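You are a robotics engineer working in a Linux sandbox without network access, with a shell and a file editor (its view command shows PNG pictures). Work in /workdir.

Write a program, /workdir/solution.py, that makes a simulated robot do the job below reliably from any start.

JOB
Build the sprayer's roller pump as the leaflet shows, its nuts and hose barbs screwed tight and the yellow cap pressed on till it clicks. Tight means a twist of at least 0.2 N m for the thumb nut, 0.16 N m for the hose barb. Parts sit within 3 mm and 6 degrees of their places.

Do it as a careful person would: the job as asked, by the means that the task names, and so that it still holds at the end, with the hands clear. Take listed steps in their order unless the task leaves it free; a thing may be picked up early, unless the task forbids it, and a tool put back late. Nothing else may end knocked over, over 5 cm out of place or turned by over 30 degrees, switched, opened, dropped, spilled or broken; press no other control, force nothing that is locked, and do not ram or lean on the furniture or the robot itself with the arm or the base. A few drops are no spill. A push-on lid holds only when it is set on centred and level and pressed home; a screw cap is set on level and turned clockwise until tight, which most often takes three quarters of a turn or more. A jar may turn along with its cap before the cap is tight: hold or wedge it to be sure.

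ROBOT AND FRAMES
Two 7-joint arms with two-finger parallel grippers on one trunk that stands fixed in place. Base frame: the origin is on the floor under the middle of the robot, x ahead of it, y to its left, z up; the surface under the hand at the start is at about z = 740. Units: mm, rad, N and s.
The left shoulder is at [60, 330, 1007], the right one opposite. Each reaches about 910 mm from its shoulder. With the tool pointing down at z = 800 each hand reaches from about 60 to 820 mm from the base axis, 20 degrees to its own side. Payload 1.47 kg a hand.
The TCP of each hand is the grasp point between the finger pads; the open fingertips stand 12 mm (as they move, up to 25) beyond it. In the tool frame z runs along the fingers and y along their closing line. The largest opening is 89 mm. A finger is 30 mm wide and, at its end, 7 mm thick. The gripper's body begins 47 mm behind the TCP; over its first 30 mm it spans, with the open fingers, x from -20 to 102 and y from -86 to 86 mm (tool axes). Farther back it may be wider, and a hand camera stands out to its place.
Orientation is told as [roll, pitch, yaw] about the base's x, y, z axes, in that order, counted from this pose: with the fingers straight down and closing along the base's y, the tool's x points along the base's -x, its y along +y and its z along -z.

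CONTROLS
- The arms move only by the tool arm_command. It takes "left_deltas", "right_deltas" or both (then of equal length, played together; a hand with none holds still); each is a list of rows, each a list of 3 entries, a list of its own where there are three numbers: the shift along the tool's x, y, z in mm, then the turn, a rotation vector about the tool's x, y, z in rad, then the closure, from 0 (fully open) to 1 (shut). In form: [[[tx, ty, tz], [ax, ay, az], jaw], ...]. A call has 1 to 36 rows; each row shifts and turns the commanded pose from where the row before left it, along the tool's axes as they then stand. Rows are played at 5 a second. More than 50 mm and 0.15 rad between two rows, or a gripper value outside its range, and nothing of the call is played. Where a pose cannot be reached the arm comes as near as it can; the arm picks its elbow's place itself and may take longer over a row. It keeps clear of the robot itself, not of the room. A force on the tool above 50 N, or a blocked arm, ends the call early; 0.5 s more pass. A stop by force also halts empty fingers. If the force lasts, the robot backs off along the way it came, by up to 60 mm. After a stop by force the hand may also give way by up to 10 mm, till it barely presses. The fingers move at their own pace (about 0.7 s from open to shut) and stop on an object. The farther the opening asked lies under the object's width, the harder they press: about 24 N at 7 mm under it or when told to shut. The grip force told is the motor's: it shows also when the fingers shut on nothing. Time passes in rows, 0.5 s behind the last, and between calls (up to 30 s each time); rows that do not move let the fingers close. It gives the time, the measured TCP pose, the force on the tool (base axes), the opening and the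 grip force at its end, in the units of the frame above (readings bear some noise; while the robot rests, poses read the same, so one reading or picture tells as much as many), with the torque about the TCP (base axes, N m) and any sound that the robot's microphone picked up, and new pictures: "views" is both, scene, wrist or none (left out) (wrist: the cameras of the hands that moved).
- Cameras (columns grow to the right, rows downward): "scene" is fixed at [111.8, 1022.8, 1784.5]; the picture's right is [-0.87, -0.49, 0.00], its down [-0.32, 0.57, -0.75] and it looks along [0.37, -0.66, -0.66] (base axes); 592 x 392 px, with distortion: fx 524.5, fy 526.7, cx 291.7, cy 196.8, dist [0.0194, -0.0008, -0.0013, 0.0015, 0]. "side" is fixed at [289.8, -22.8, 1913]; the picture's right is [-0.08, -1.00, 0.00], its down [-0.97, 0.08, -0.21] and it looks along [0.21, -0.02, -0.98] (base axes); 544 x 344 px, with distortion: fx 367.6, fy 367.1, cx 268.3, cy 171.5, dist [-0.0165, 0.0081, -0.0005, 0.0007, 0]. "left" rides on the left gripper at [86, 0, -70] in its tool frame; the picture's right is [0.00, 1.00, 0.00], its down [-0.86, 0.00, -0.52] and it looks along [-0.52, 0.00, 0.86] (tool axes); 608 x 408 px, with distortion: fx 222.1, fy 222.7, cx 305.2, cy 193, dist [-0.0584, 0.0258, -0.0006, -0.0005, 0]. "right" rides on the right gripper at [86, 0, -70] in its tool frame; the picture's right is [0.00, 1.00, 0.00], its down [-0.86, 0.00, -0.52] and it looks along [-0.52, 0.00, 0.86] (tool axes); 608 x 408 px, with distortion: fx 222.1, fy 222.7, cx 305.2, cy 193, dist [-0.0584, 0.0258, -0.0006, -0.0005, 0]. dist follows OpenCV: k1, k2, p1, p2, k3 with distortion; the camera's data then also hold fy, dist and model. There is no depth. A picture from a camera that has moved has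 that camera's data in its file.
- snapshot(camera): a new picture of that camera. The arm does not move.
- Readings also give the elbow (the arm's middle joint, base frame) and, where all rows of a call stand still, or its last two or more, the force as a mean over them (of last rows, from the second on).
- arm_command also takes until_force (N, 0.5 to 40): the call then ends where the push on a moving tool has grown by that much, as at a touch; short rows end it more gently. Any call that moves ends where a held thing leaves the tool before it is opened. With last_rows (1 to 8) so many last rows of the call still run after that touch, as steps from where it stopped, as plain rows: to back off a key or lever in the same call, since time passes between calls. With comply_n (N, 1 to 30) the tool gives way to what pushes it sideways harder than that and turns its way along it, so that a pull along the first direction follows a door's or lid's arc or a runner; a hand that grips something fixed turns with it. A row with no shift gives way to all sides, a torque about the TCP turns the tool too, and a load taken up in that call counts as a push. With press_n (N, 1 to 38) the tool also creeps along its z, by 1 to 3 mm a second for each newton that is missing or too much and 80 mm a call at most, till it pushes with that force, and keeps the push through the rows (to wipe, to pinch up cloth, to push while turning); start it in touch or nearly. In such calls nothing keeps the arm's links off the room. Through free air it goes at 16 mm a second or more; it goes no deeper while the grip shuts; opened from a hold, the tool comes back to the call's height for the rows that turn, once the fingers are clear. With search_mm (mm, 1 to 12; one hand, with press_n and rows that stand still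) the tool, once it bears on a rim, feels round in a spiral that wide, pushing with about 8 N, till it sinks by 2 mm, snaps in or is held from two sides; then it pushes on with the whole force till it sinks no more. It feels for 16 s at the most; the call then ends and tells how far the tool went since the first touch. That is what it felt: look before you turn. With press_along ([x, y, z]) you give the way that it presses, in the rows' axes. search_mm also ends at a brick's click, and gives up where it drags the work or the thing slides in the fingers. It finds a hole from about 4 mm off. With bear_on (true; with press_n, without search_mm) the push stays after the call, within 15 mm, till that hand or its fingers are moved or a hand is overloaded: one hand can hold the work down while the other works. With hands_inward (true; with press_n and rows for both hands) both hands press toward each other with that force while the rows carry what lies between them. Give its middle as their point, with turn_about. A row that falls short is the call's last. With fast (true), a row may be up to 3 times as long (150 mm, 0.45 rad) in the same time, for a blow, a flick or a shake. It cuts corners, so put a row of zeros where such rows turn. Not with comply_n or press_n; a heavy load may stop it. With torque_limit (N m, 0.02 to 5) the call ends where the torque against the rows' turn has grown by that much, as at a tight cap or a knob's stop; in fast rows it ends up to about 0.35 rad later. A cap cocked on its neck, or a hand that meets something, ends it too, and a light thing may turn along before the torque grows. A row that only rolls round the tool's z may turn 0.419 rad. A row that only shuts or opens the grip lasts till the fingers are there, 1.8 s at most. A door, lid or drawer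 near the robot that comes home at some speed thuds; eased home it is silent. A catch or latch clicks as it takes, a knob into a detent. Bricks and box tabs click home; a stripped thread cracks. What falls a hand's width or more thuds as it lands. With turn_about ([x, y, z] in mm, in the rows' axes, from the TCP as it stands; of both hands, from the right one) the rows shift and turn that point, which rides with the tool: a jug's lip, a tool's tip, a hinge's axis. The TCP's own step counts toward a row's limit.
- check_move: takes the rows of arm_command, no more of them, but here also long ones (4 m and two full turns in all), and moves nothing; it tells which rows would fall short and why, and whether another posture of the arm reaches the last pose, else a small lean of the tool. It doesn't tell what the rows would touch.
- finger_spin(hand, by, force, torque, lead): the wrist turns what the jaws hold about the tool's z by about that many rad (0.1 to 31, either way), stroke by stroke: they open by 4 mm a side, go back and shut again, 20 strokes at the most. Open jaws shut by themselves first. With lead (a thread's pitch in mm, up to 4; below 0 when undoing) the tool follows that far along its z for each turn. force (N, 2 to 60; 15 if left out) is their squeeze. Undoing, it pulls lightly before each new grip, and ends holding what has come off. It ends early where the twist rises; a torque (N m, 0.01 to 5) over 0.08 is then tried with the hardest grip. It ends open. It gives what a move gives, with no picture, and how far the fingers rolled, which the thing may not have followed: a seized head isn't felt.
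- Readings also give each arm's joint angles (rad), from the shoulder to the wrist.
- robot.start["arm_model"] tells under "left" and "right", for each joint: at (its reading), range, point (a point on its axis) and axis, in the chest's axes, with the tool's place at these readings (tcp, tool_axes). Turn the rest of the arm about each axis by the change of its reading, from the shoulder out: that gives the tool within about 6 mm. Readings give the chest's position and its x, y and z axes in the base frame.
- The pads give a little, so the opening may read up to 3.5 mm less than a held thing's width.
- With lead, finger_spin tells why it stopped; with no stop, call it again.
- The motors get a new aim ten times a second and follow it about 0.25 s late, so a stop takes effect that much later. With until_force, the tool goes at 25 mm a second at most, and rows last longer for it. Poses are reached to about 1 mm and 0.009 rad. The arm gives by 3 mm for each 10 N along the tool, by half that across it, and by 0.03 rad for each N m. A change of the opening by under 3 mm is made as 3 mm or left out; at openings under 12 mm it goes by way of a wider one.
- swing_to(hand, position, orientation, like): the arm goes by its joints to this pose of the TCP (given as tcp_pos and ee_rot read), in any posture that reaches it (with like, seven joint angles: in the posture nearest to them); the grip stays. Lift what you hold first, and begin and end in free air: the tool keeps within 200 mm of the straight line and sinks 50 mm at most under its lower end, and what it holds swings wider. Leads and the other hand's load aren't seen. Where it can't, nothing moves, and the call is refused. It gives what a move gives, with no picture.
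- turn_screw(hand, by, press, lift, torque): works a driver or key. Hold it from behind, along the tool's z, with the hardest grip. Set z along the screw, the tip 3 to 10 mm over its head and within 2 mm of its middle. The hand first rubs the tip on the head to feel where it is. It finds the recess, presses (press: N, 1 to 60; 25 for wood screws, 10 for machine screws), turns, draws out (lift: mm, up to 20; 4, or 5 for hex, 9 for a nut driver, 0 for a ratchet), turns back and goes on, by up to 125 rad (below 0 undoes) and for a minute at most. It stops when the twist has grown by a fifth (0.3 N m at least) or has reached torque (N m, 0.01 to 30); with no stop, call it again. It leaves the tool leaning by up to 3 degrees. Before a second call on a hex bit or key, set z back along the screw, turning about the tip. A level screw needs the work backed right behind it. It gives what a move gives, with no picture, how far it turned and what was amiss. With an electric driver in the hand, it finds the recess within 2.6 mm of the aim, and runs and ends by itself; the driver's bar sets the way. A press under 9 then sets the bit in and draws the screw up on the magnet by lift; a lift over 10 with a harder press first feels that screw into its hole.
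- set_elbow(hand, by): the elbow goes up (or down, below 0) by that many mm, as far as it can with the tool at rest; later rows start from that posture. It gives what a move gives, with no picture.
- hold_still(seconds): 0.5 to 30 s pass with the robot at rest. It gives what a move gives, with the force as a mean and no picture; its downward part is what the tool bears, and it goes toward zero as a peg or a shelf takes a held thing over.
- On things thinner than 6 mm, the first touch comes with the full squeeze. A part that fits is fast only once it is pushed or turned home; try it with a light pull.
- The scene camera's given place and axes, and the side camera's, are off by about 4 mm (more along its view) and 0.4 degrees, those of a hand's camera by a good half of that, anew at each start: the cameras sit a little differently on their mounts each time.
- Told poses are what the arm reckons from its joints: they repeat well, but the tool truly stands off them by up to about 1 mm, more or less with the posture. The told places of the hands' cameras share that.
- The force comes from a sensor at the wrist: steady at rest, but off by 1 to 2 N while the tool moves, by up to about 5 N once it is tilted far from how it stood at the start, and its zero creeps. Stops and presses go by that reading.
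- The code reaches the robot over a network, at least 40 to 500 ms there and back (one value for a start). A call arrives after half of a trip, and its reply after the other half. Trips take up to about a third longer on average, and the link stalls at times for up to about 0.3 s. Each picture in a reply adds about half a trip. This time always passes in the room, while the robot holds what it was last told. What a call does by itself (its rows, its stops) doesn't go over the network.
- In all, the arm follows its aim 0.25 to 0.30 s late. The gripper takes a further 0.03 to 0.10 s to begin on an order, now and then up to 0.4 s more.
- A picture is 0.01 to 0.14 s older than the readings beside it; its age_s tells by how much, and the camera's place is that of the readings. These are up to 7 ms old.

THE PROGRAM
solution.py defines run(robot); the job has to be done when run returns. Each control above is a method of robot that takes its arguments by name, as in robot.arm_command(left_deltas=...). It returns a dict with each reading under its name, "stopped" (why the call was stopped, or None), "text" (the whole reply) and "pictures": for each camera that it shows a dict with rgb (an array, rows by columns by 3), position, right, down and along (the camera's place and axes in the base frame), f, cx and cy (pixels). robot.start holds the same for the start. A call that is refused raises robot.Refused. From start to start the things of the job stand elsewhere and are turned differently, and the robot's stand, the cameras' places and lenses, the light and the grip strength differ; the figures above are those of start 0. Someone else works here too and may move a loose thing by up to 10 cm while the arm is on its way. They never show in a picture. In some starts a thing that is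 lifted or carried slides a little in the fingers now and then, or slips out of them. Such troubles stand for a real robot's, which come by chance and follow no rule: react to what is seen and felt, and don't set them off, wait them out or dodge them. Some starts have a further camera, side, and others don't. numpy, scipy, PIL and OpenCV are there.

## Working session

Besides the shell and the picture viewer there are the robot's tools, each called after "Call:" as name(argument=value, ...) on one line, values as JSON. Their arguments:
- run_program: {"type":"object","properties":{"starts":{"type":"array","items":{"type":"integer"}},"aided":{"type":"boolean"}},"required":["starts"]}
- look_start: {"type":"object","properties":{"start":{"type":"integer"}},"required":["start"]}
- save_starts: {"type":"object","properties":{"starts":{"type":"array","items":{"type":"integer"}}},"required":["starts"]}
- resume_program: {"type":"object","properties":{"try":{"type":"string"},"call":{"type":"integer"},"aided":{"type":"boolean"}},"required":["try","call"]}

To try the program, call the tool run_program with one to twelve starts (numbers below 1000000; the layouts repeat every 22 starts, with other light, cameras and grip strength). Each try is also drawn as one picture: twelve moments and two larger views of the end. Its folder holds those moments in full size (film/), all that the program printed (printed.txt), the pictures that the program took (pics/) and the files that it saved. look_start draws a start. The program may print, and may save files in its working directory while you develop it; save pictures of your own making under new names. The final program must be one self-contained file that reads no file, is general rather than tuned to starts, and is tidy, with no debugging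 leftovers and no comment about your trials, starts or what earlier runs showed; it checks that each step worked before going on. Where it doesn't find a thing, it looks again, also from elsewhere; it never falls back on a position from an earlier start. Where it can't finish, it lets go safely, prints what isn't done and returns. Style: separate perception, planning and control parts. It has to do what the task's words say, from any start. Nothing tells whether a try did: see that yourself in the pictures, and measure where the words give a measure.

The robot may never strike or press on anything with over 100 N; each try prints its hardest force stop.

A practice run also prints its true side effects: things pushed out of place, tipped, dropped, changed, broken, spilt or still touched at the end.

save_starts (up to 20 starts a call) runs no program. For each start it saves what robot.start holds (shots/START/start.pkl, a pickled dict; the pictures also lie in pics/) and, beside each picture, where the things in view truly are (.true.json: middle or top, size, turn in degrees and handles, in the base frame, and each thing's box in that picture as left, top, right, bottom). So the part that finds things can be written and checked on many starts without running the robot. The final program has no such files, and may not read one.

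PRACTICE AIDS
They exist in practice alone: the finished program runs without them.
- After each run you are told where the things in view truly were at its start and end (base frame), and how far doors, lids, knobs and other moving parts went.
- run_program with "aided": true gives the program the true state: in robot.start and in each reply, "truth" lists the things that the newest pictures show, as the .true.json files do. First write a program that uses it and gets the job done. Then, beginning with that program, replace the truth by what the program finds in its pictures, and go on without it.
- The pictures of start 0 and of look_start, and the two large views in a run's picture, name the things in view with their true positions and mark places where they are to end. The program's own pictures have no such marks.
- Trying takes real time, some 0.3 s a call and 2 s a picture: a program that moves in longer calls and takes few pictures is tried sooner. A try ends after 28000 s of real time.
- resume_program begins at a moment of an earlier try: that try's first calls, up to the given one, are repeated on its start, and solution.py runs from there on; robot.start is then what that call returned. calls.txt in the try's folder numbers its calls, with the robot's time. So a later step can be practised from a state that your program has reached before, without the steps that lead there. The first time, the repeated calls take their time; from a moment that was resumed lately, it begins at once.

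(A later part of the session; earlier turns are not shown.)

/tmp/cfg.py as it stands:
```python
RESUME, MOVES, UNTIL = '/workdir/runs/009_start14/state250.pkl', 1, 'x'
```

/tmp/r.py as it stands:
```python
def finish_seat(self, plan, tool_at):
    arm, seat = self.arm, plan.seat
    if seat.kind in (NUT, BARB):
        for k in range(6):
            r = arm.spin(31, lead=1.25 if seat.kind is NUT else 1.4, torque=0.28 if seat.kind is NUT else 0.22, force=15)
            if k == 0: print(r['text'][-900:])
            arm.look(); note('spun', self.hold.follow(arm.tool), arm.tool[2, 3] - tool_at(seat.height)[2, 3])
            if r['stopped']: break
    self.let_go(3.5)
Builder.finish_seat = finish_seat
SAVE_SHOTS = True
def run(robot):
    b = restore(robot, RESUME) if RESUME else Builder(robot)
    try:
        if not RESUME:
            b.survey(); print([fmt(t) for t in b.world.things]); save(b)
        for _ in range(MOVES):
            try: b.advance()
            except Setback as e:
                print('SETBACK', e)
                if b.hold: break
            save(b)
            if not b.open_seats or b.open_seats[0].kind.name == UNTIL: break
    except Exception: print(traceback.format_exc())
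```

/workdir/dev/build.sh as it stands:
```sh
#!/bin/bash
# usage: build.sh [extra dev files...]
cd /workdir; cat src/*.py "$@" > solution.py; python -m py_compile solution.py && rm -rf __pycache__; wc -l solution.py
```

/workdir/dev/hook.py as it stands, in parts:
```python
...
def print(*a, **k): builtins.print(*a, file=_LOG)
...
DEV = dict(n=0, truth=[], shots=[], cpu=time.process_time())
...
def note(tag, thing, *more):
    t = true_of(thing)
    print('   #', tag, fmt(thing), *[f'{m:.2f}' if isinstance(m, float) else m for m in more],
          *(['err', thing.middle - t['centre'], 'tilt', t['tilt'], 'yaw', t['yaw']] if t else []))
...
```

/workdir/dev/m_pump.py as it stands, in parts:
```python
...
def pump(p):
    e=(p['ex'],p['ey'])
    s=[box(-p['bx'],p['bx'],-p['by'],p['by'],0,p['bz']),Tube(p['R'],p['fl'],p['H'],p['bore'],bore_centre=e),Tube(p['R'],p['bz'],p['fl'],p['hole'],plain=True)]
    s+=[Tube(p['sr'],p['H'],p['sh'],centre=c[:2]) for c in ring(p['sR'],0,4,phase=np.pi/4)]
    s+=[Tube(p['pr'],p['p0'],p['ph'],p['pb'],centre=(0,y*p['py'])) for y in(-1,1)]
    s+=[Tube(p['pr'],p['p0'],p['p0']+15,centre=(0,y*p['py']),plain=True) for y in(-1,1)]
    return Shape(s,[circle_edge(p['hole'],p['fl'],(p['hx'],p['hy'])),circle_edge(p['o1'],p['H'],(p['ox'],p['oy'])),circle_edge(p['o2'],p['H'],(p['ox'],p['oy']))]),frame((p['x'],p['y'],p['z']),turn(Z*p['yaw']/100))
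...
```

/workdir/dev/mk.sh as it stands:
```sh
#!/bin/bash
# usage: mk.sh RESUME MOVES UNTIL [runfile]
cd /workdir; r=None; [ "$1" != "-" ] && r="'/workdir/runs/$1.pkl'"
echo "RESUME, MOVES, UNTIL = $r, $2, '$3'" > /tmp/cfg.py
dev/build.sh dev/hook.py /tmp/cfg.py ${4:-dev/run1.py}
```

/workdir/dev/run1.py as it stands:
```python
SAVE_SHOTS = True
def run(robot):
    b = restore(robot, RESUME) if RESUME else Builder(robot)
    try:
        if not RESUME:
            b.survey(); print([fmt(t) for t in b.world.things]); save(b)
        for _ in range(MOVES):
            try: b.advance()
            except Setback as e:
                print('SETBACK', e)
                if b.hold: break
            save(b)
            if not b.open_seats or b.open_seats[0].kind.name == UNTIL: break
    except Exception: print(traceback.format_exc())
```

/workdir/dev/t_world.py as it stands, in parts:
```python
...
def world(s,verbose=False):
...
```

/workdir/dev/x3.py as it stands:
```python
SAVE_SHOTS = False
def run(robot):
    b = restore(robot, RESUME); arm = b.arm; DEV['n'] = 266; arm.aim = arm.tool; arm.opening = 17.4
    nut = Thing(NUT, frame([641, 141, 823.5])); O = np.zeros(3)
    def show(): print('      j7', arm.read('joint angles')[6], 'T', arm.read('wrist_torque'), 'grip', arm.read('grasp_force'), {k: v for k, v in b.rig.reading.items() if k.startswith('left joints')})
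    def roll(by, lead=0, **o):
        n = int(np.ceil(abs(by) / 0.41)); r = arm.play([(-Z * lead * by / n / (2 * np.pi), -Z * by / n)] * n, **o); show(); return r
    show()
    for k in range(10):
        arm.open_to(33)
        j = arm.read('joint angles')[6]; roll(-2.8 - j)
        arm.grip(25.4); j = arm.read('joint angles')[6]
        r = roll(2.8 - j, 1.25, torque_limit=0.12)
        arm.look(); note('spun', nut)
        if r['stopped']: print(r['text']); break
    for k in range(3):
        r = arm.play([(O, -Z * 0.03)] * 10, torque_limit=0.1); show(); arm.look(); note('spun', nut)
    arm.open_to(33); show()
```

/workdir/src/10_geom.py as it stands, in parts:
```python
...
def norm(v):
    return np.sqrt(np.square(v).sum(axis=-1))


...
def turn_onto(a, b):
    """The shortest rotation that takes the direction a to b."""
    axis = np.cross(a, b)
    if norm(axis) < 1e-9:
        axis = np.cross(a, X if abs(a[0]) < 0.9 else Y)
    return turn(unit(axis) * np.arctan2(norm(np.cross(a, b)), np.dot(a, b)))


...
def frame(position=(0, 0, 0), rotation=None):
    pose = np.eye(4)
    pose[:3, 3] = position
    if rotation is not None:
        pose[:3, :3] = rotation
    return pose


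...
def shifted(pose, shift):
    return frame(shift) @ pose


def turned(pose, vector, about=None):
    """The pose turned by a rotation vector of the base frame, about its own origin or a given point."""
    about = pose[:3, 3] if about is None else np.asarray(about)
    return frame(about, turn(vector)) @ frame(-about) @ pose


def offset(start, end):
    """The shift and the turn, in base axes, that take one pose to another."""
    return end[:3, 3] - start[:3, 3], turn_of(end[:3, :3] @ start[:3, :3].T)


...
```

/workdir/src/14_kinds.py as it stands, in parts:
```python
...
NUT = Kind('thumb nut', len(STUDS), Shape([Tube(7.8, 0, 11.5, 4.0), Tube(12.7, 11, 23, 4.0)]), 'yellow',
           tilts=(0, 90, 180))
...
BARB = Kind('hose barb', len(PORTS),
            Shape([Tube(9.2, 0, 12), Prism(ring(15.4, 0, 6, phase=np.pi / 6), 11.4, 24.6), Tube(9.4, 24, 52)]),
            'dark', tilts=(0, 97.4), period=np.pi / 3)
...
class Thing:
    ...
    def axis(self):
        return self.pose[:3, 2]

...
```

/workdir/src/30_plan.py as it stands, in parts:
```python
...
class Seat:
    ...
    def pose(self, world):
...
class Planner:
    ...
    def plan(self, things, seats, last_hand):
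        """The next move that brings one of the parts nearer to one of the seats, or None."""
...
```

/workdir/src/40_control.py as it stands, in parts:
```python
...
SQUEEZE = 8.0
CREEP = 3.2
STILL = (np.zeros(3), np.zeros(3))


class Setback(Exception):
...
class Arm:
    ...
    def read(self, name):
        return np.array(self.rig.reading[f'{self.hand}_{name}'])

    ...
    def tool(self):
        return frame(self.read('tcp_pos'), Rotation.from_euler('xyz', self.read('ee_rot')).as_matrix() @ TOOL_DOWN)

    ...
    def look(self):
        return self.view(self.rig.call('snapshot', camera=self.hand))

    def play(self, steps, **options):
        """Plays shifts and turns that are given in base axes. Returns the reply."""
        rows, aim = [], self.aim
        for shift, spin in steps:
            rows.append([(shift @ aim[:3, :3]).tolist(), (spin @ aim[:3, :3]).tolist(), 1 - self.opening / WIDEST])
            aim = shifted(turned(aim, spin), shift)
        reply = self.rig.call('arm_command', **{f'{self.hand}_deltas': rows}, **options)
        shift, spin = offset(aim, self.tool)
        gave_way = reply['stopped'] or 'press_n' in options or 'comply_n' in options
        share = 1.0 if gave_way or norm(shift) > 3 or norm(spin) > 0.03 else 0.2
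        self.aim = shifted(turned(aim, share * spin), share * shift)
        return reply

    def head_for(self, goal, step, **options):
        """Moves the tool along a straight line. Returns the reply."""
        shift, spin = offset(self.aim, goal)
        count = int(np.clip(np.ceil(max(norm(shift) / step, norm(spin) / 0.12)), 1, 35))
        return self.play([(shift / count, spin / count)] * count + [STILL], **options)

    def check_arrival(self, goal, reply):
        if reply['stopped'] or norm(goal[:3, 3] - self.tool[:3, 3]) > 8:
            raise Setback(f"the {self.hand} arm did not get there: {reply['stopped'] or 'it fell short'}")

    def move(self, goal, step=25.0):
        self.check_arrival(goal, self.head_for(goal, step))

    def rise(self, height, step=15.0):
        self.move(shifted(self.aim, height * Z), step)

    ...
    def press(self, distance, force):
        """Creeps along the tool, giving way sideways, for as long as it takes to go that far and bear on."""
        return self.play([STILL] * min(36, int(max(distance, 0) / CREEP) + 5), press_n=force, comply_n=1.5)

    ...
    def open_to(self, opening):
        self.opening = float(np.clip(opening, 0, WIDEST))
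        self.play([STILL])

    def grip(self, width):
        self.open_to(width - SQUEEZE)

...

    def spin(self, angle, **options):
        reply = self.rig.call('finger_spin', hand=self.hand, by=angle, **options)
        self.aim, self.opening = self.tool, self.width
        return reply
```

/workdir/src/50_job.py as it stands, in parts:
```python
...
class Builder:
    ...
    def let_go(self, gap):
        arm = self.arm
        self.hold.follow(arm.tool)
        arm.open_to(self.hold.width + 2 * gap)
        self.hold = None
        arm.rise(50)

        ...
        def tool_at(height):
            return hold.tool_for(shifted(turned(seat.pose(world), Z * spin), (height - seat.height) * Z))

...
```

```bash
cd /workdir && cut -c1-260 runs/011_start14/log.txt | grep -v -E "^(left|right|chest)_?" | head -70
```

```text
      j7 0.052 T [ 0.02  0.13 -0.01] grip 25.3 {"left joints allow a turn about the tool's z of": [3.491, -3.491]}
267 l arm_c 1  t367 [640.1 140.6 867.5] F [0.3 0.2 0.1] w 32.5  
268 l arm_c 7  t369 [640.7 141.  862.9] F [ 0.4 -0.1 -0.2] w 32.5  
      j7 2.71 T [0.   0.04 0.  ] grip 0.0 {"left joints allow a turn about the tool's z of": [6.283, -0.524]}
269 l arm_c 1  t371 [640.4 140.6 862.9] F [ 0.2  0.1 -0.3] w 26.0  
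270 l arm_c 1 {'torque_limit': 0.12} t372 [640.4 140.6 862.9] F [ 0.1  0.3 -0.4] w 26.0  
      j7 2.621 T [-0.04  0.    0.01] grip 24.8 {"left joints allow a turn about the tool's z of": [6.283, -0.698]}
   # spun thumb nut(641.0,141.0,823.5) err [ 0.  0. -7.] tilt 0 yaw -95.0
272 l arm_c 1  t373 [640.5 140.6 863. ] F [ 0.3  0.  -0.4] w 32.9  
273 l arm_c 14  t375 [640.5 140.4 862.8] F [0.1 0.3 0. ] w 32.9 {'left hand out of reach, approached as far as the arm can': 'row 3 (row 3: joint 7 at its end (1 is at the shoulder); short by 0.0 mm and 0.279 rad)'} 
      j7 3.067 T [-0.05  0.    0.  ] grip 0.1 {"left joints allow a turn about the tool's z of": [6.109, 0.0]}
274 l arm_c 1  t376 [640.6 140.4 862.9] F [ 2.2 -2.4 -0.2] w 25.3  
275 l arm_c 1 {'torque_limit': 0.12} t377 [640.5 140.3 863. ] F [ 3.1 -2.  -0.2] w 25.3 {'left hand out of reach, approached as far as the arm can': 'row 1 (row 1: joint 7 at its end (1 is at the shoulder); short by 0.0 mm and 0.262 rad)'} 
      j7 3.063 T [-0.1   0.07  0.02] grip 24.4 {"left joints allow a turn about the tool's z of": [6.109, 0.0]}
   # spun thumb nut(641.0,141.0,823.5) err [ 0.  0. -7.] tilt 0 yaw -87.0
277 l arm_c 1  t379 [640.2 140.8 863. ] F [ 0.2  0.2 -0.1] w 33.2  
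278 l arm_c 15  t380 [640.2 140.8 863. ] F [ 0.3  0.2 -0.1] w 33.2 {'left hand out of reach, approached as far as the arm can': 'row 1 (row 1: joint 7 at its end (1 is at the shoulder); short by 0.0 mm and 0.384 rad)'} 
      j7 3.061 T [-0.04  0.03 -0.01] grip 0.0 {"left joints allow a turn about the tool's z of": [6.109, 0.0]}
279 l arm_c 1  t382 [640.3 140.2 863.1] F [ 2.1 -2.2  0. ] w 25.3  
280 l arm_c 1 {'torque_limit': 0.12} t382 [640.3 140.3 863.1] F [ 2.1 -2.1  0. ] w 25.3 {'left hand out of reach, approached as far as the arm can': 'row 1 (row 1: joint 7 at its end (1 is at the shoulder); short by 0.0 mm and 0.262 rad)'} 
      j7 3.061 T [-0.06  0.    0.02] grip 24.1 {"left joints allow a turn about the tool's z of": [6.109, 0.0]}
   # spun thumb nut(641.0,141.0,823.5) err [ 0.  0. -7.] tilt 0 yaw -87.0
282 l arm_c 1  t384 [640.1 141.  863. ] F [ 0.  -0.1 -0.1] w 33.2  
283 l arm_c 15  t385 [640.1 141.  863.1] F [ 0.1 -0.1  0. ] w 33.2 {'left hand out of reach, approached as far as the arm can': 'row 1 (row 1: joint 7 at its end (1 is at the shoulder); short by 0.0 mm and 0.384 rad)'} 
      j7 3.06 T [0.01 0.01 0.  ] grip 0.0 {"left joints allow a turn about the tool's z of": [6.109, 0.0]}
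284 l arm_c 1  t387 [640.  140.2 863.4] F [ 1.9 -2.4  0. ] w 25.3  
285 l arm_c 1 {'torque_limit': 0.12} t388 [640.  140.2 863.4] F [ 1.9 -2.4  0. ] w 25.3 {'left hand out of reach, approached as far as the arm can': 'row 1 (row 1: joint 7 at its end (1 is at the shoulder); short by 0.0 mm and 0.262 rad)'} 
      j7 3.06 T [-0.03 -0.02  0.02] grip 24.6 {"left joints allow a turn about the tool's z of": [6.109, 0.0]}
   # spun thumb nut(641.0,141.0,823.5) err [ 0.  0. -7.] tilt 0 yaw -88.0
287 l arm_c 1  t389 [640.1 140.9 863. ] F [ 0.1 -0.1 -0.3] w 33.2  
288 l arm_c 15  t390 [640.1 140.8 863.1] F [ 0.2 -0.1 -0.3] w 33.2 {'left hand out of reach, approached as far as the arm can': 'row 1 (row 1: joint 7 at its end (1 is at the shoulder); short by 0.0 mm and 0.384 rad)'} 
      j7 3.058 T [0.   0.02 0.  ] grip 0.0 {"left joints allow a turn about the tool's z of": [6.109, 0.0]}
289 l arm_c 1  t391 [640.2 140.2 863.4] F [ 2.1 -2.6 -0.1] w 25.3  
290 l arm_c 1 {'torque_limit': 0.12} t392 [640.2 140.2 863.4] F [ 2.3 -2.8  0.1] w 25.3 {'left hand out of reach, approached as far as the arm can': 'row 1 (row 1: joint 7 at its end (1 is at the shoulder); short by 0.0 mm and 0.262 rad)'} 
      j7 3.058 T [0.03 0.05 0.02] grip 25.4 {"left joints allow a turn about the tool's z of": [6.109, 0.0]}
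   # spun thumb nut(641.0,141.0,823.5) err [ 0.  0. -7.] tilt 0 yaw -88.0
292 l arm_c 1  t394 [639.8 141.1 863.3] F [ 0.3  0.1 -0.1] w 33.2  
293 l arm_c 15  t395 [639.8 141.  863.4] F [ 0.3  0.2 -0.2] w 33.2 {'left hand out of reach, approached as far as the arm can': 'row 1 (row 1: joint 7 at its end (1 is at the shoulder); short by 0.0 mm and 0.384 rad)'} 
      j7 3.058 T [-0.04  0.03  0.  ] grip 0.0 {"left joints allow a turn about the tool's z of": [6.109, 0.0]}
294 l arm_c 1  t396 [639.9 140.  863.4] F [ 2.  -2.2 -0.1] w 25.3  
295 l arm_c 1 {'torque_limit': 0.12} t397 [639.9 140.  863.4] F [ 2.1 -2.2 -0.1] w 25.3 {'left hand out of reach, approached as far as the arm can': 'row 1 (row 1: joint 7 at its end (1 is at the shoulder); short by 0.0 mm and 0.262 rad)'} 
      j7 3.058 T [-0.06 -0.02  0.01] grip 24.1 {"left joints allow a turn about the tool's z of": [6.109, 0.0]}
   # spun thumb nut(641.0,141.0,823.5) err [ 0.  0. -7.] tilt 0 yaw -89.0
297 l arm_c 1  t398 [640.1 141.2 863.1] F [ 0.2  0.1 -0.2] w 33.2  
298 l arm_c 15  t399 [640.1 141.  863.2] F [ 0.2  0.1 -0.2] w 33.2 {'left hand out of reach, approached as far as the arm can': 'row 1 (row 1: joint 7 at its end (1 is at the shoulder); short by 0.0 mm and 0.384 rad)'} 
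      j7 3.056 T [-0.02  0.01  0.  ] grip 0.2 {"left joints allow a turn about the tool's z of": [6.109, 0.0]}
299 l arm_c 1  t401 [640.1 140.  863.6] F [ 1.7 -2.4  1.4] w 25.3  
300 l arm_c 1 {'torque_limit': 0.12} t402 [640.1 140.  863.6] F [ 1.7 -2.5  1.2] w 25.3 {'left hand out of reach, approached as far as the arm can': 'row 1 (row 1: joint 7 at its end (1 is at the shoulder); short by 0.0 mm and 0.262 rad)'} 
      j7 3.061 T [-0.02  0.01 -0.02] grip 24.2 {"left joints allow a turn about the tool's z of": [6.109, 0.0]}
   # spun thumb nut(641.0,141.0,823.5) err [ 0.  0. -7.] tilt 0 yaw -89.0
302 l arm_c 1  t403 [640.2 140.7 863.2] F [ 0.3  0.1 -0.1] w 33.2  
303 l arm_c 15  t404 [640.1 140.6 863.1] F [ 0.4  0.  -0.1] w 33.2 {'left hand out of reach, approached as far as the arm can': 'row 1 (row 1: joint 7 at its end (1 is at the shoulder); short by 0.0 mm and 0.384 rad)'} 
      j7 3.06 T [-0.03  0.05 -0.01] grip 0.2 {"left joints allow a turn about the tool's z of": [6.109, 0.0]}
304 l arm_c 1  t406 [640.3 140.1 863.3] F [ 1.8 -2.  -0.1] w 25.3  
305 l arm_c 1 {'torque_limit': 0.12} t406 [640.3 140.1 863.3] F [ 1.8 -2.   0. ] w 25.3 {'left hand out of reach, approached as far as the arm can': 'row 1 (row 1: joint 7 at its end (1 is at the shoulder); short by 0.0 mm and 0.262 rad)'} 
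      j7 3.061 T [-0.17 -0.03  0.  ] grip 24.4 {"left joints allow a turn about the tool's z of": [6.109, 0.0]}
   # spun thumb nut(641.0,141.0,823.5) err [ 0.  0. -7.] tilt 0 yaw -89.0
307 l arm_c 1  t408 [639.9 141.1 863.2] F [ 0.1 -0.2 -0.1] w 33.2  
308 l arm_c 15  t409 [639.9 141.  863.2] F [ 0.2 -0.2 -0.1] w 33.2 {'left hand out of reach, approached as far as the arm can': 'row 1 (row 1: joint 7 at its end (1 is at the shoulder); short by 0.0 mm and 0.384 rad)'} 
      j7 3.06 T [ 0.02  0.02 -0.01] grip 0.1 {"left joints allow a turn about the tool's z of": [6.109, 0.0]}
309 l arm_c 1  t410 [639.8 140.1 863.5] F [ 2.1 -2.5 -0.3] w 25.3  
310 l arm_c 1 {'torque_limit': 0.12} t411 [639.8 140.1 863.5] F [ 2.1 -2.6 -0.5] w 25.3 {'left hand out of reach, approached as far as the arm can': 'row 1 (row 1: joint 7 at its end (1 is at the shoulder); short by 0.0 mm and 0.262 rad)'} 
      j7 3.058 T [-0.02 -0.01  0.02] grip 24.8 {"left joints allow a turn about the tool's z of": [6.109, 0.0]}
   # spun thumb nut(641.0,141.0,823.5) err [ 0.  0. -7.] tilt 0 yaw -90.0
312 l arm_c 1  t412 [639.9 141.1 863.3] F [ 0.3  0.2 -0.2] w 33.2  
313 l arm_c 15  t413 [639.9 140.9 863.4] F [0.2 0.  0. ] w 33.2 {'left hand out of reach, approached as far as the arm can': 'row 1 (row 1: joint 7 at its end (1 is at the shoulder); short by 0.0 mm and 0.384 rad)'} 
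      j7 3.056 T [-0.01  0.02 -0.01] grip 0.1 {"left joints allow a turn about the tool's z of": [6.109, 0.0]}
314 l arm_c 1  t415 [640.4 140.2 863.4] F [ 1.6 -2.2  1.5] w 25.3  
315 l arm_c 1 {'torque_limit': 0.12} t416 [640.4 140.2 863.4] F [ 1.6 -2.3  1.5] w 25.3 {'left hand out of reach, approached as far as the arm can': 'row 1 (row 1: joint 7 at its end (1 is at the shoulder); short by 0.0 mm and 0.262 rad)'} 
      j7 3.058 T [-0.14  0.    0.  ] grip 24.5 {"left joints allow a turn about the tool's z of": [6.109, 0.0]}
```

```bash
cd /workdir && grep -A6 "^76 l\|^246 l" runs/009_start14/log.txt | grep -v "#" | cut -c1-120; python - <<'E'
s=open('/workdir/dev/x3.py').read()
s=s.replace("roll(-2.8 - j)","roll(j - 2.8)").replace("roll(2.8 - j, 1.25","roll(2.8 + j, 1.25").replace("    show()\n    for k in range(10):","    show(); print(robot.start['text'][-400:]); arm.open_to(33); arm.play([(Z * 1, O)]); arm.play([(Z * 1, O)]); arm.move(frame([641, 140.5, 867.5], arm.aim[:3, :3]))\n    for k in range(10):")
open('/workdir/dev/x3.py','w').write(s)
E
dev/mk.sh 009_start14/state250 1 x dev/x3.py
```

```text
76 l arm_c 14 {'press_n': 8, 'comply_n': 1.5} t114 [633.6  99.6 839.7] F [-2.   1.2  8.8] w 18.8  
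78 l arm_c 1  t116 [633.5  99.6 839.6] F [ 0.3 -0.1 -0.2] w 25.6  
79 l arm_c 5  t117 [631.8 100.7 883.7] F [ 0.   0.  -0.4] w 25.6  
--
246 l arm_c 21 {'press_n': 8, 'comply_n': 1.5} t341 [600.4  99.9 847.9] F [-0.6  0.5  3.9] w 46.7  
248 l arm_c 1  t342 [600.2  99.9 848.1] F [ 0.3 -0.1  0. ] w 54.3  
249 l arm_c 5  t344 [598.9  99.7 893. ] F [0. 0. 0.] w 54.3  
1676 solution.py
```

Call:
resume_program(try="010_start14", call=266, aided=true)

```text
start 14: the program ran to its end; ended at 453 s after 51 calls; force stops 0; side effects: none; picture: runs/012_start14/film.png
truly, at the start (base frame, mm): slotted rotor middle [673.0, 306.0, 795.0], turned 170.0 degrees; pump roller middle [388.0, 67.0, 762.0], turned 9.0 degrees; pump roller middle [569.0, -323.0, 762.0], turned 39.0 degrees; pump roller middle [656.0, -93.0, 762.0], turned 19.0 degrees; pump roller middle [754.0, -125.0, 762.0], turned 69.0 degrees; pump roller middle [706.0, -195.0, 762.0], turned 68.0 degrees; pump roller middle [405.0, 140.0, 762.0], turned 134.0 degrees; pump roller middle [478.0, -102.0, 762.0], turned -87.0 degrees; pump roller middle [585.0, -226.0, 766.0], turned -90.0 degrees; end plate middle [514.0, 474.0, 752.0], turned -110.0 degrees; shaft seal middle [466.0, 232.0, 744.0], turned -42.0 degrees; pump bearing middle [659.0, 484.0, 745.0], turned -122.0 degrees; thumb nut middle [687.0, -316.0, 751.0], turned 84.0 degrees; thumb nut middle [632.0, -351.0, 751.0], turned -77.0 degrees; thumb nut middle [446.0, 28.0, 751.0], turned -118.0 degrees; thumb nut middle [786.0, -237.0, 751.0], turned -80.0 degrees
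truly, at the end (base frame, mm): slotted rotor middle [600.0, 100.0, 808.0], turned 135.0 degrees; end plate middle [601.0, 100.0, 827.0], turned 180.0 degrees; shaft seal middle [466.0, 232.0, 744.0], turned -42.0 degrees; pump bearing middle [659.0, 484.0, 745.0], turned -122.0 degrees; thumb nut middle [687.0, -316.0, 751.0], turned 84.0 degrees; thumb nut middle [632.0, -351.0, 751.0], turned -77.0 degrees; thumb nut middle [641.0, 141.0, 834.0], turned -87.0 degrees; thumb nut middle [786.0, -237.0, 751.0], turned -80.0 degrees; hose barb middle [736.0, -44.0, 753.0], turned 123.0 degrees; hose barb middle [459.0, -280.0, 753.0], turned -54.0 degrees; shaft cap middle [716.0, 26.0, 750.0], turned 128.0 degrees; rotor block middle [550.0, 315.0, 752.0], turned -90.0 degrees; leaflet middle [917.0, 96.0, 873.0], turned -88.0 degrees; roller block middle [560.0, -160.0, 747.0], turned -90.0 degrees
```

```bash
cd /workdir && cut -c1-200 runs/012_start14/log.txt | grep -v -E "^(left|right|chest)_?" | sed 's/{"left joints.*//' | grep -v "grip 0\.[0-9]" | head -70
```

```text
      j7 0.052 T [ 0.02  0.13 -0.01] grip 25.3 
ight_mean force: [-0.02, 0.11, -0.11]
267 l arm_c 1  t367 [640.1 140.6 867.5] F [0.2 0.1 0. ] w 32.5  
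268 l arm_c 1  t368 [640.5 140.5 864.3] F [ 0.4 -0.2  0.1] w 32.5  
269 l arm_c 1  t369 [640.9 141.1 864.9] F [ 0.3  0.1 -0.1] w 32.5  
270 l arm_c 2  t370 [641.  141.1 867. ] F [ 0.2  0.2 -0.1] w 32.5  
271 l arm_c 1  t371 [640.9 141.1 866.8] F [0.1 0.3 0. ] w 32.5  
272 l arm_c 7  t373 [640.7 140.5 868. ] F [ 0.  -0.1  0.2] w 32.5  
273 l arm_c 1  t374 [640.9 140.3 867.2] F [ 0.1 -0.2  0.3] w 25.6  
274 l arm_c 14 {'torque_limit': 0.12} t379 [640.7 140.3 865.8] F [0.2 0.6 0.3] w 25.3  
      j7 -2.417 T [ 0.    0.03 -0.01] grip 23.5 
   # spun thumb nut(641.0,141.0,823.5) err [ 0.  0. -6.] tilt 0 yaw -35.0
276 l arm_c 1  t380 [640.7 140.3 865.8] F [ 0.2  0.2 -0.2] w 32.5  
277 l arm_c 13  t383 [641.5 140.7 866.1] F [0.3 0.  0.2] w 32.5  
278 l arm_c 1  t385 [641.  140.2 866.1] F [ 1.2 -2.3 -0.1] w 25.3  
279 l arm_c 13 {'torque_limit': 0.12} t388 [641.1 140.2 864.3] F [ 0.1 -0.7  0. ] w 25.3  
      j7 -2.419 T [-0.05 -0.03 -0.01] grip 24.1 
   # spun thumb nut(641.0,141.0,823.5) err [ 0.  0. -5.] tilt 0 yaw 27.0
281 l arm_c 1  t390 [640.8 141.3 864.5] F [0.  0.2 0. ] w 32.5  
282 l arm_c 13  t393 [640.7 140.8 864.8] F [ 0.3 -0.1  0. ] w 32.5  
283 l arm_c 1  t395 [640.6 140.9 864.7] F [0.  0.  0.3] w 25.3  
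284 l arm_c 13 {'torque_limit': 0.12} t398 [640.5 140.  863.2] F [-2.2 -1.1 -0.1] w 25.3  
      j7 -2.424 T [-0.03  0.03  0.02] grip 24.6 
   # spun thumb nut(641.0,141.0,823.5) err [ 0.  0. -4.] tilt 0 yaw 88.0
286 l arm_c 1  t400 [641.  141.3 863.4] F [ 0.4  0.3 -0.2] w 32.5  
287 l arm_c 13  t403 [641.3 141.3 863.3] F [ 0.4 -0.2 -0.2] w 32.5  
288 l arm_c 1  t405 [641.  140.2 863.2] F [ 2.1 -2.2 -0.1] w 25.3  
289 l arm_c 13 {'torque_limit': 0.12} t408 [641.1 140.1 861.8] F [ 1.3 -1.6  0. ] w 25.3  
      j7 -2.416 T [-0.05 -0.04  0.02] grip 24.6 
   # spun thumb nut(641.0,141.0,823.5) err [ 0.  0. -3.] tilt 0 yaw 148.0
291 l arm_c 1  t410 [640.7 141.2 861.8] F [ 0.2  0.1 -0.1] w 32.5  
292 l arm_c 13  t413 [640.5 140.1 861.9] F [0.3 0.1 0.4] w 32.5  
293 l arm_c 1  t414 [640.7 140.4 862.3] F [ 0.4 -0.1  0.4] w 25.3  
294 l arm_c 13 {'torque_limit': 0.12} t418 [641.  140.  860.8] F [ 2.3 -2.2  0.1] w 25.3  
      j7 -2.423 T [0.05 0.02 0.02] grip 24.5 
   # spun thumb nut(641.0,141.0,823.5) err [ 0.  0. -2.] tilt 0 yaw -152.0
296 l arm_c 1  t419 [640.9 141.  860.7] F [ 0.  -0.2 -0.3] w 32.5  
297 l arm_c 13  t422 [641.  140.7 860.6] F [ 0.1  0.1 -0.5] w 32.5  
298 l arm_c 1  t424 [640.7 140.3 860.9] F [ 0.1 -0.1 -0.2] w 25.3  
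299 l arm_c 13 {'torque_limit': 0.12} t427 [640.8 139.9 859.4] F [ 0.5 -0.4 -0.1] w 25.3  
      j7 -2.414 T [ 0.05  0.06 -0.04] grip 24.7 
   # spun thumb nut(641.0,141.0,823.5) err [ 0.  0. -1.] tilt 0 yaw -91.0
301 l arm_c 1  t429 [640.3 141.2 859.6] F [ 0.4 -0.3  0. ] w 32.5  
302 l arm_c 13  t432 [641.  141.3 858.9] F [-0.2  0.3  0.1] w 32.5  
303 l arm_c 1  t434 [640.5 140.5 859.5] F [ 0.3  0.1 -0.1] w 25.6  
304 l arm_c 13 {'torque_limit': 0.12} t437 [640.7 140.  858.3] F [ 0.1 -0.9 -0.1] w 25.3  
      j7 -2.41 T [ 0.01  0.02 -0.03] grip 24.1 
   # spun thumb nut(641.0,141.0,823.5) err [0. 0. 0.] tilt 0 yaw -30.0
306 l arm_c 1  t438 [641.  140.5 858.3] F [ 0.3 -0.1  0. ] w 32.5  
307 l arm_c 13  t441 [640.8 140.6 857.6] F [ 0.3  0.  -0.1] w 32.5  
308 l arm_c 1  t444 [640.4 140.8 857.7] F [ 1.2 -0.2 -0.2] w 25.6  
309 l arm_c 13 {'torque_limit': 0.12} t445 [640.9 141.  858.1] F [0.3 0.5 0.1] w 25.6 {'stopped': 'stopped in row 5 (left hand): the torque grew by the amount asked'} 
      j7 1.354 T [-0.05 -0.08 -0.03] grip 23.8 
   # spun thumb nut(641.0,141.0,823.5) err [0. 0. 0.] tilt 0 yaw -73.0
t: 445.2
stopped in row 5 (left hand): the torque grew by the amount asked; the commanded pose is now the measured one
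311 l arm_c 10 {'torque_limit': 0.1} t448 [640.8 140.5 858. ] F [1.  0.5 0. ] w 25.3 {'stopped': 'stopped in row 10 (left hand): the torque grew by the amount asked'} 
      j7 1.112 T [-0.1  -0.12 -0.09] grip 23.9 
   # spun thumb nut(641.0,141.0,823.5) err [0. 0. 1.] tilt 0 yaw -86.0
313 l arm_c 10 {'torque_limit': 0.1} t449 [640.9 140.5 858. ] F [0.5 0.1 0. ] w 25.3 {'stopped': 'stopped in row 3 (left hand): the torque grew by the amount asked'} 
      j7 1.093 T [-0.08 -0.14 -0.12] grip 24.1 
   # spun thumb nut(641.0,141.0,823.5) err [0. 0. 1.] tilt 0 yaw -87.0
315 l arm_c 10 {'torque_limit': 0.1} t451 [640.9 140.6 858. ] F [ 1.2  0.  -0.2] w 25.3 {'stopped': 'stopped in row 2 (left hand): the torque grew by the amount asked'} 
      j7 1.084 T [-0.04 -0.11 -0.12] grip 23.8 
   # spun thumb nut(641.0,141.0,823.5) err [0. 0. 1.] tilt 0 yaw -87.0
317 l arm_c 1  t453 [641.1 140.6 857.1] F [ 0.2 -0.2 -0.2] w 32.5  
```

```bash
cd /workdir && python - <<'E'
s=open('src/40_control.py').read()
s=s.replace("CREEP = 3.2\n","CREEP = 3.2\nGIVE = 0.6\nWRIST_END = 2.75\n")
s=s.replace('''        shift, spin = offset(aim, self.tool)
        gave_way = reply['stopped'] or 'press_n' in options or 'comply_n' in options
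        share = 1.0 if gave_way or norm(shift) > 3 or norm(spin) > 0.03 else 0.2
        self.aim = shifted(turned(aim, share * spin), share * shift)
        return reply
''','''        if reply['stopped']:
            aim = self.tool
        elif 'press_n' in options:
            aim = self.tool @ frame(GIVE * options['press_n'] * Z)
        self.aim = aim
        return reply

    def correct_aim(self):
        """In free air the tool stands at its aim, but for a little scatter."""
        shift, spin = offset(self.aim, self.tool)
        share = 1.0 if norm(shift) > 1.4 or norm(spin) > 0.02 else 0.2
        self.aim = shifted(turned(self.aim, share * spin), share * shift)
''')
s=s.replace('''        self.check_arrival(goal, self.head_for(goal, step))
''','''        reply = self.head_for(goal, step)
        self.correct_aim()
        self.check_arrival(goal, reply)
''')
a=s.index("    def spin(self")
s=s[:a]+'''    def roll(self, angle, step=0.41, lead=0.0, **options):
        """Turns the tool about its z, clockwise if above 0, and follows a thread. Returns the reply."""
        count = int(np.clip(np.ceil(abs(angle) / step), 1, 36))
        spin = self.aim[:3, 2] * angle / count
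        return self.play([(spin * lead / (2 * np.pi), spin)] * count, **options)

    def wrist_room(self, way):
        """How far the wrist lets the tool turn clockwise (way 1) or anticlockwise (way -1)."""
        sense = np.sign(self.kinematics.axes[6] @ self.kinematics.tool[:3, 2])
        return WRIST_END - way * sense * self.read('joint angles')[6]

    @property
    def twist(self):
        """The torque with which the tool turns something clockwise."""
        return float(-self.read('wrist_torque') @ self.tool[:3, 2])
'''
open('src/40_control.py','w').write(s)
E
cat > dev/x2.py <<'E'
def finish_seat(self, plan, tool_at):
    arm, seat, width = self.arm, plan.seat, self.hold.width
    if seat.kind in (NUT, BARB):
        lead = 1.25 if seat.kind is NUT else 1.8; target = 0.3 if seat.kind is NUT else 0.25
        low = tool_at(seat.height)[2, 3]; z = arm.tool[2, 3]; axis = seat.pose(self.world)[:3, 3]; zero = 0; total = 0
        for k in range(14):
            j = arm.wrist_room(1)
            r = arm.roll(j, lead=lead * (k > 0), torque_limit=0.1)
            total += j - arm.wrist_room(1); z = max(low, z - (j - arm.wrist_room(1)) * lead / 2 / np.pi)
            print('      turned %.1f to go %.1f twist %.2f' % (total, z - low, arm.twist))
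            if r['stopped'] and arm.wrist_room(1) > 1: break
            arm.open_to(width + 7); arm.roll(-arm.wrist_room(-1)); arm.correct_aim()
            arm.move(frame([axis[0], axis[1], z], turn_onto(arm.aim[:3, 2], -Z) @ arm.aim[:3, :3])); zero = arm.twist
            if seat.kind is BARB: arm.look()
            arm.grip(width)
        for k in range(14):
            print('      twist %.2f zero %.2f' % (arm.twist, zero), arm.read('joint angles')[6])
            if arm.twist - zero > target: break
            arm.roll(0.06)
    self.let_go(3.5)
Builder.finish_seat = finish_seat
E
cat dev/x2.py dev/run1.py > /tmp/r.py; dev/mk.sh 009_start14/state250 8 "hose barb" /tmp/r.py
```

```text
1715 solution.py
```

Call:
resume_program(try="009_start14", call=250, aided=true)

```text
start 14: the program ran to its end; ended at 906 s after 344 calls; force stops 0; side effects: none; picture: runs/013_start14/film.png
truly, at the start (base frame, mm): slotted rotor middle [673.0, 306.0, 795.0], turned 170.0 degrees; pump roller middle [388.0, 67.0, 762.0], turned 9.0 degrees; pump roller middle [569.0, -323.0, 762.0], turned 39.0 degrees; pump roller middle [656.0, -93.0, 762.0], turned 19.0 degrees; pump roller middle [754.0, -125.0, 762.0], turned 69.0 degrees; pump roller middle [706.0, -195.0, 762.0], turned 68.0 degrees; pump roller middle [405.0, 140.0, 762.0], turned 134.0 degrees; pump roller middle [478.0, -102.0, 762.0], turned -87.0 degrees; pump roller middle [585.0, -226.0, 766.0], turned -90.0 degrees; end plate middle [514.0, 474.0, 752.0], turned -110.0 degrees; shaft seal middle [466.0, 232.0, 744.0], turned -42.0 degrees; pump bearing middle [659.0, 484.0, 745.0], turned -122.0 degrees; thumb nut middle [687.0, -316.0, 751.0], turned 84.0 degrees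; thumb nut middle [632.0, -351.0, 751.0], turned -77.0 degrees; thumb nut middle [446.0, 28.0, 751.0], turned -118.0 degrees; thumb nut middle [786.0, -237.0, 751.0], turned -80.0 degrees
truly, at the end (base frame, mm): slotted rotor middle [601.0, 100.0, 808.0], turned 135.0 degrees; end plate middle [601.0, 100.0, 827.0], turned 180.0 degrees; shaft seal middle [600.0, 100.0, 827.0], turned -60.0 degrees; pump bearing middle [601.0, 100.0, 836.0], turned -164.0 degrees; thumb nut middle [641.0, 59.0, 834.0], turned 133.0 degrees; thumb nut middle [559.0, 59.0, 834.0], turned -36.0 degrees; thumb nut middle [641.0, 141.0, 834.0], turned -94.0 degrees; thumb nut middle [559.0, 141.0, 834.0], turned -26.0 degrees; hose barb middle [736.0, -44.0, 753.0], turned 123.0 degrees; hose barb middle [459.0, -280.0, 753.0], turned -54.0 degrees; shaft cap middle [716.0, 26.0, 750.0], turned 128.0 degrees; rotor block middle [550.0, 315.0, 752.0], turned -90.0 degrees; roller block middle [560.0, -160.0, 747.0], turned -90.0 degrees; leaflet middle [917.0, 96.0, 873.0], turned -88.0 degrees
```

```bash
cd /workdir && grep -E "# (A|E|in|down|seated)|press_n|==|SET|twist|Err|line" runs/013_start14/log.txt | cut -c1-175 | sed 's/{.press_n.: 8, .comply_n.: 1.5}/press/' | awk '/twist/{printf "%s;", $0; next}{print}' | sed 's/      / /g; s/turned //g; s/to go //g; s/twist //g; s/zero //g'
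```

```text
   # A thumb nut(445.6,28.5,739.8) True 0.81 err [-0.4   0.45  0.27] tilt 0 yaw -118.0
   # E held mid [ 0.08  0.   24.93] seen- [-0.03  0.06 -0.03] [-0.02 -0.02 -0.  ] 0.92 true- [ 0.6  -0.23 -0.73] tilt 1 yaw -90.0
266 l arm_c 5 press t365 [640.2 140.5 866.6] F [-6.4  1.1  8.6] w 25.3  
   # in thumb nut(640.2,140.4,830.2) -7.96 err [ -0.78  -0.62 -15.3 ] tilt 1 yaw -90.0
 2.6 6.4 0.02; 7.4 5.5 0.02; 12.1 4.5 0.01; 16.9 3.6 0.02; 21.7 2.6 0.03; 26.5 1.7 0.01; 31.3 0.7 -0.03; 35.2 0.0 0.01; 0.01 -0.01 -1.475; 0.26 -0.01 -1.522; 0.19 -0.01 -1.578; 0.17 -0.01 -1.635; 0.13 -0.01 -1.689; 0.08 -0.01 -1.751; 0.04 -0.01 -1.808; -0.00 -0.01 -1.862; 0.06 -0.01 -1.913; 0.23 -0.01 -1.97; 0.27 -0.01 -2.023; 0.18 -0.01 -2.075; 0.15 -0.01 -2.133; 0.15 -0.01 -2.19;   # seated thumb nut(641.1,140.8,822.5) err [ 0.11 -0.23 -0.04] tilt 0 yaw -94.0
== state 320 next thumb nut
   # A thumb nut(631.2,-351.5,740.8) True 0.80 err [-0.76 -0.54  1.3 ] tilt 0 yaw -77.0
   # E held mid [ 0.49  0.   25.9 ] seen- [ 0.12 -0.06  0.01] [-0.04  0.   -0.  ] 0.94 true- [ 0.16 -0.99  0.3 ] tilt 0 yaw -32.0
335 r arm_c 5 press t484 [558.4  57.6 868.7] F [-3.2 -2.3  7.7] w 25.3  
   # in thumb nut(558.9,58.2,831.3) -6.43 err [  0.86   1.15 -13.21] tilt 0 yaw -32.0
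 2.7 7.9 0.03; 7.4 7.0 0.01; 12.2 6.0 0.03; 17.0 5.1 0.03; 21.7 4.1 0.02; 26.5 3.2 -0.01; 31.2 2.3 0.00; 35.1 1.5 0.04; 0.04 0.02 1.511; 0.24 0.02 1.569; 0.20 0.02 1.621; 0.13 0.02 1.684; 0.13 0.02 1.74; 0.09 0.02 1.799; 0.06 0.02 1.854; 0.05 0.02 1.904; 0.19 0.02 1.957; 0.26 0.02 2.012; 0.22 0.02 2.068; 0.19 0.02 2.129; 0.16 0.02 2.182; 0.12 0.02 2.238;   # seated thumb nut(558.8,58.0,823.3) err [-0.21 -1.03  0.77] tilt 0 yaw -36.0
== state 389 next thumb nut
   # A thumb nut(785.6,-237.4,740.7) True 0.78 err [-0.42 -0.41  1.17] tilt 0 yaw -80.0
   # down thumb nut(425.3,-100.4,740.6) 3.64 err [  0.36  -0.37 -23.95] tilt 0 yaw -50.0
== state 402 next thumb nut
   # A thumb nut(424.6,-99.7,740.0) True 0.75 err [-0.36  0.32  0.51] tilt 0 yaw -47.0
   # E held mid [ 0.42 -0.   25.38] seen- [-0.39  0.04 -0.04] [ 0.02  0.01 -0.  ] 0.88 true- [ 0.7  -0.1   0.42] tilt 0 yaw -18.0
418 l arm_c 5 press t620 [558.4 140.7 867.6] F [-3.4  1.1  8.4] w 26.0  
   # in thumb nut(558.5,140.6,830.8) -7.25 err [ -0.54  -0.36 -14.74] tilt 0 yaw -18.0
 2.7 7.1 0.02; 7.8 6.1 -0.00; 12.9 5.1 0.02; 18.0 4.1 0.01; 23.0 3.1 0.01; 28.1 2.1 0.01; 33.2 1.1 -0.00; 36.5 0.4 -0.22; -0.22 -0.01 -0.813; 0.21 -0.01 -0.859; 0.28 -0.01 -0.913; 0.19 -0.01 -0.97; 0.16 -0.01 -1.035; 0.12 -0.01 -1.096; 0.08 -0.01 -1.15; 0.06 -0.01 -1.21; -0.01 -0.01 -1.271; 0.10 -0.01 -1.321; 0.21 -0.01 -1.375; 0.21 -0.01 -1.433; 0.20 -0.01 -1.494; 0.13 -0.01 -1.548;   # seated thumb nut(559.0,141.1,822.9) err [-0.01  0.11  0.39] tilt 0 yaw -27.0
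== state 472 next thumb nut
   # A thumb nut(686.8,-316.7,740.7) True 0.83 err [-0.2  -0.69  1.16] tilt 0 yaw 84.0
   # down thumb nut(425.5,-169.4,740.9) 3.80 err [  0.47  -0.37 -23.64] tilt 0 yaw 113.0
== state 486 next thumb nut
   # A thumb nut(425.3,-168.9,740.0) True 0.76 err [-0.69  0.1   0.53] tilt 0 yaw 113.0
   # E held mid [ 0.16  0.   25.37] seen- [-0.14  0.05 -0.02] [ 0.02  0.02 -0.  ] 0.90 true- [ 0.03  0.02 -0.67] tilt 0 yaw 143.0
501 l arm_c 5 press t760 [641.3  58.  867.3] F [-2.5  0.7  5.7] w 25.3  
   # in thumb nut(641.3,57.8,830.4) -7.63 err [  0.29  -1.17 -16.05] tilt 0 yaw 143.0
 2.5 6.8 0.01; 7.2 5.8 0.02; 12.0 4.9 0.01; 16.8 3.9 0.01; 21.5 3.0 -0.02; 26.3 2.0 -0.00; 31.1 1.1 0.01; 35.0 0.3 0.13; 0.13 -0.02 -1.593; 0.26 -0.02 -1.646; 0.17 -0.02 -1.7; 0.18 -0.02 -1.752; 0.14 -0.02 -1.81; 0.07 -0.02 -1.868; 0.05 -0.02 -1.922; -0.03 -0.02 -1.979; 0.08 -0.02 -2.033; 0.23 -0.02 -2.086; 0.22 -0.02 -2.14; 0.19 -0.02 -2.201; 0.17 -0.02 -2.253; 0.13 -0.02 -2.313;   # seated thumb nut(640.8,58.3,823.0) err [-0.19 -0.71  0.47] tilt 0 yaw 133.0
== state 555 next seal
   # A seal(465.4,232.9,739.9) True 0.89 err [-0.58  0.86 -0.12] tilt 0 yaw -42.0
   # E held mid [-0.03  0.   22.62] seen- [-0.49  0.03  0.01] [-0.    0.01 -0.  ] 0.55 true- [ 0.51 -0.52 -0.52] tilt 0 yaw -58.0
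571 l arm_c 13 press t877 [600.4  99.2 863.2] F [-3.   1.   9.3] w 34.0  
   # in seal(600.0,99.3,836.6) -2.95 err [ -0.    -1.65 -35.43] tilt 0 yaw -58.0
   # seated seal(599.8,100.0,820.5) err [-0.16 -0.   -2.55] tilt 0 yaw -60.0
== state 575 next bearing
   # A bearing(658.5,484.2,740.3) True 0.92 err [-0.53  0.18  0.8 ] tilt 0 yaw -122.0
   # E held mid [ 0.06  0.   22.1 ] seen- [-0.25  0.08  0.02] [ 0.02 -0.02  0.  ] 0.89 true- [ 0.72 -0.45  0.1 ] tilt 0 yaw -166.0
590 l arm_c 14 press t902 [600.4  99.8 863.2] F [-0.3  0.6  6.9] w 34.0  
   # in bearing(600.3,99.9,835.6) -1.67 err [ -0.71  -1.15 -35.91] tilt 0 yaw -166.0
   # seated bearing(599.8,100.1,828.2) err [-1.25  0.08 -2.27] tilt 0 yaw -164.0
== state 594 next hose barb
```

```bash
cd /workdir && cat > dev/x4.py <<'E'
_adv = Builder.advance
def advance(self):
    if not DEV.get('did'):
        DEV['did'] = 1; arm = self.arm; c = self.world.pump.pose[:3, 3]
        arm.open_to(19); arm.move(frame([c[0], c[1], 841.5 + 25 + 6], arm.aim[:3, :3]))
        for f in (5, 30): arm.press(8, f)
        arm.rise(45); arm.look(); note('b', self.world.seated[-1]); note('s', self.world.seated[-2])
    _adv(self)
Builder.advance = advance
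E
cat dev/x2.py dev/x4.py dev/run1.py > /tmp/r.py; dev/mk.sh 013_start14/state594 2 "cap" /tmp/r.py
```

```text
1724 solution.py
```

Call:
resume_program(try="013_start14", call=594, aided=true)

```text
start 14: the program ran to its end; ended at 1012 s after 69 calls; force stops 0; side effects: none; picture: runs/014_start14/film.png
truly, at the start (base frame, mm): slotted rotor middle [673.0, 306.0, 795.0], turned 170.0 degrees; pump roller middle [388.0, 67.0, 762.0], turned 9.0 degrees; pump roller middle [569.0, -323.0, 762.0], turned 39.0 degrees; pump roller middle [656.0, -93.0, 762.0], turned 19.0 degrees; pump roller middle [754.0, -125.0, 762.0], turned 69.0 degrees; pump roller middle [706.0, -195.0, 762.0], turned 68.0 degrees; pump roller middle [405.0, 140.0, 762.0], turned 134.0 degrees; pump roller middle [478.0, -102.0, 762.0], turned -87.0 degrees; pump roller middle [585.0, -226.0, 766.0], turned -90.0 degrees; end plate middle [514.0, 474.0, 752.0], turned -110.0 degrees; shaft seal middle [466.0, 232.0, 744.0], turned -42.0 degrees; pump bearing middle [659.0, 484.0, 745.0], turned -122.0 degrees; thumb nut middle [687.0, -316.0, 751.0], turned 84.0 degrees; thumb nut middle [632.0, -351.0, 751.0], turned -77.0 degrees; thumb nut middle [446.0, 28.0, 751.0], turned -118.0 degrees; thumb nut middle [786.0, -237.0, 751.0], turned -80.0 degrees
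truly, at the end (base frame, mm): slotted rotor middle [600.0, 100.0, 808.0], turned 136.0 degrees; end plate middle [601.0, 100.0, 827.0], turned 180.0 degrees; shaft seal middle [600.0, 100.0, 827.0], turned -60.0 degrees; pump bearing middle [601.0, 100.0, 836.0], turned -164.0 degrees; thumb nut middle [641.0, 59.0, 834.0], turned 133.0 degrees; thumb nut middle [559.0, 59.0, 834.0], turned -36.0 degrees; thumb nut middle [641.0, 141.0, 834.0], turned -94.0 degrees; thumb nut middle [559.0, 141.0, 834.0], turned -26.0 degrees; hose barb middle [736.0, -44.0, 753.0], turned 123.0 degrees; hose barb middle [600.0, 0.0, 811.0], turned 83.0 degrees; shaft cap middle [716.0, 26.0, 750.0], turned 128.0 degrees; roller block middle [560.0, -160.0, 747.0], turned -90.0 degrees; leaflet middle [917.0, 96.0, 873.0], turned -88.0 degrees; rotor block middle [550.0, 315.0, 752.0], turned -90.0 degrees
```

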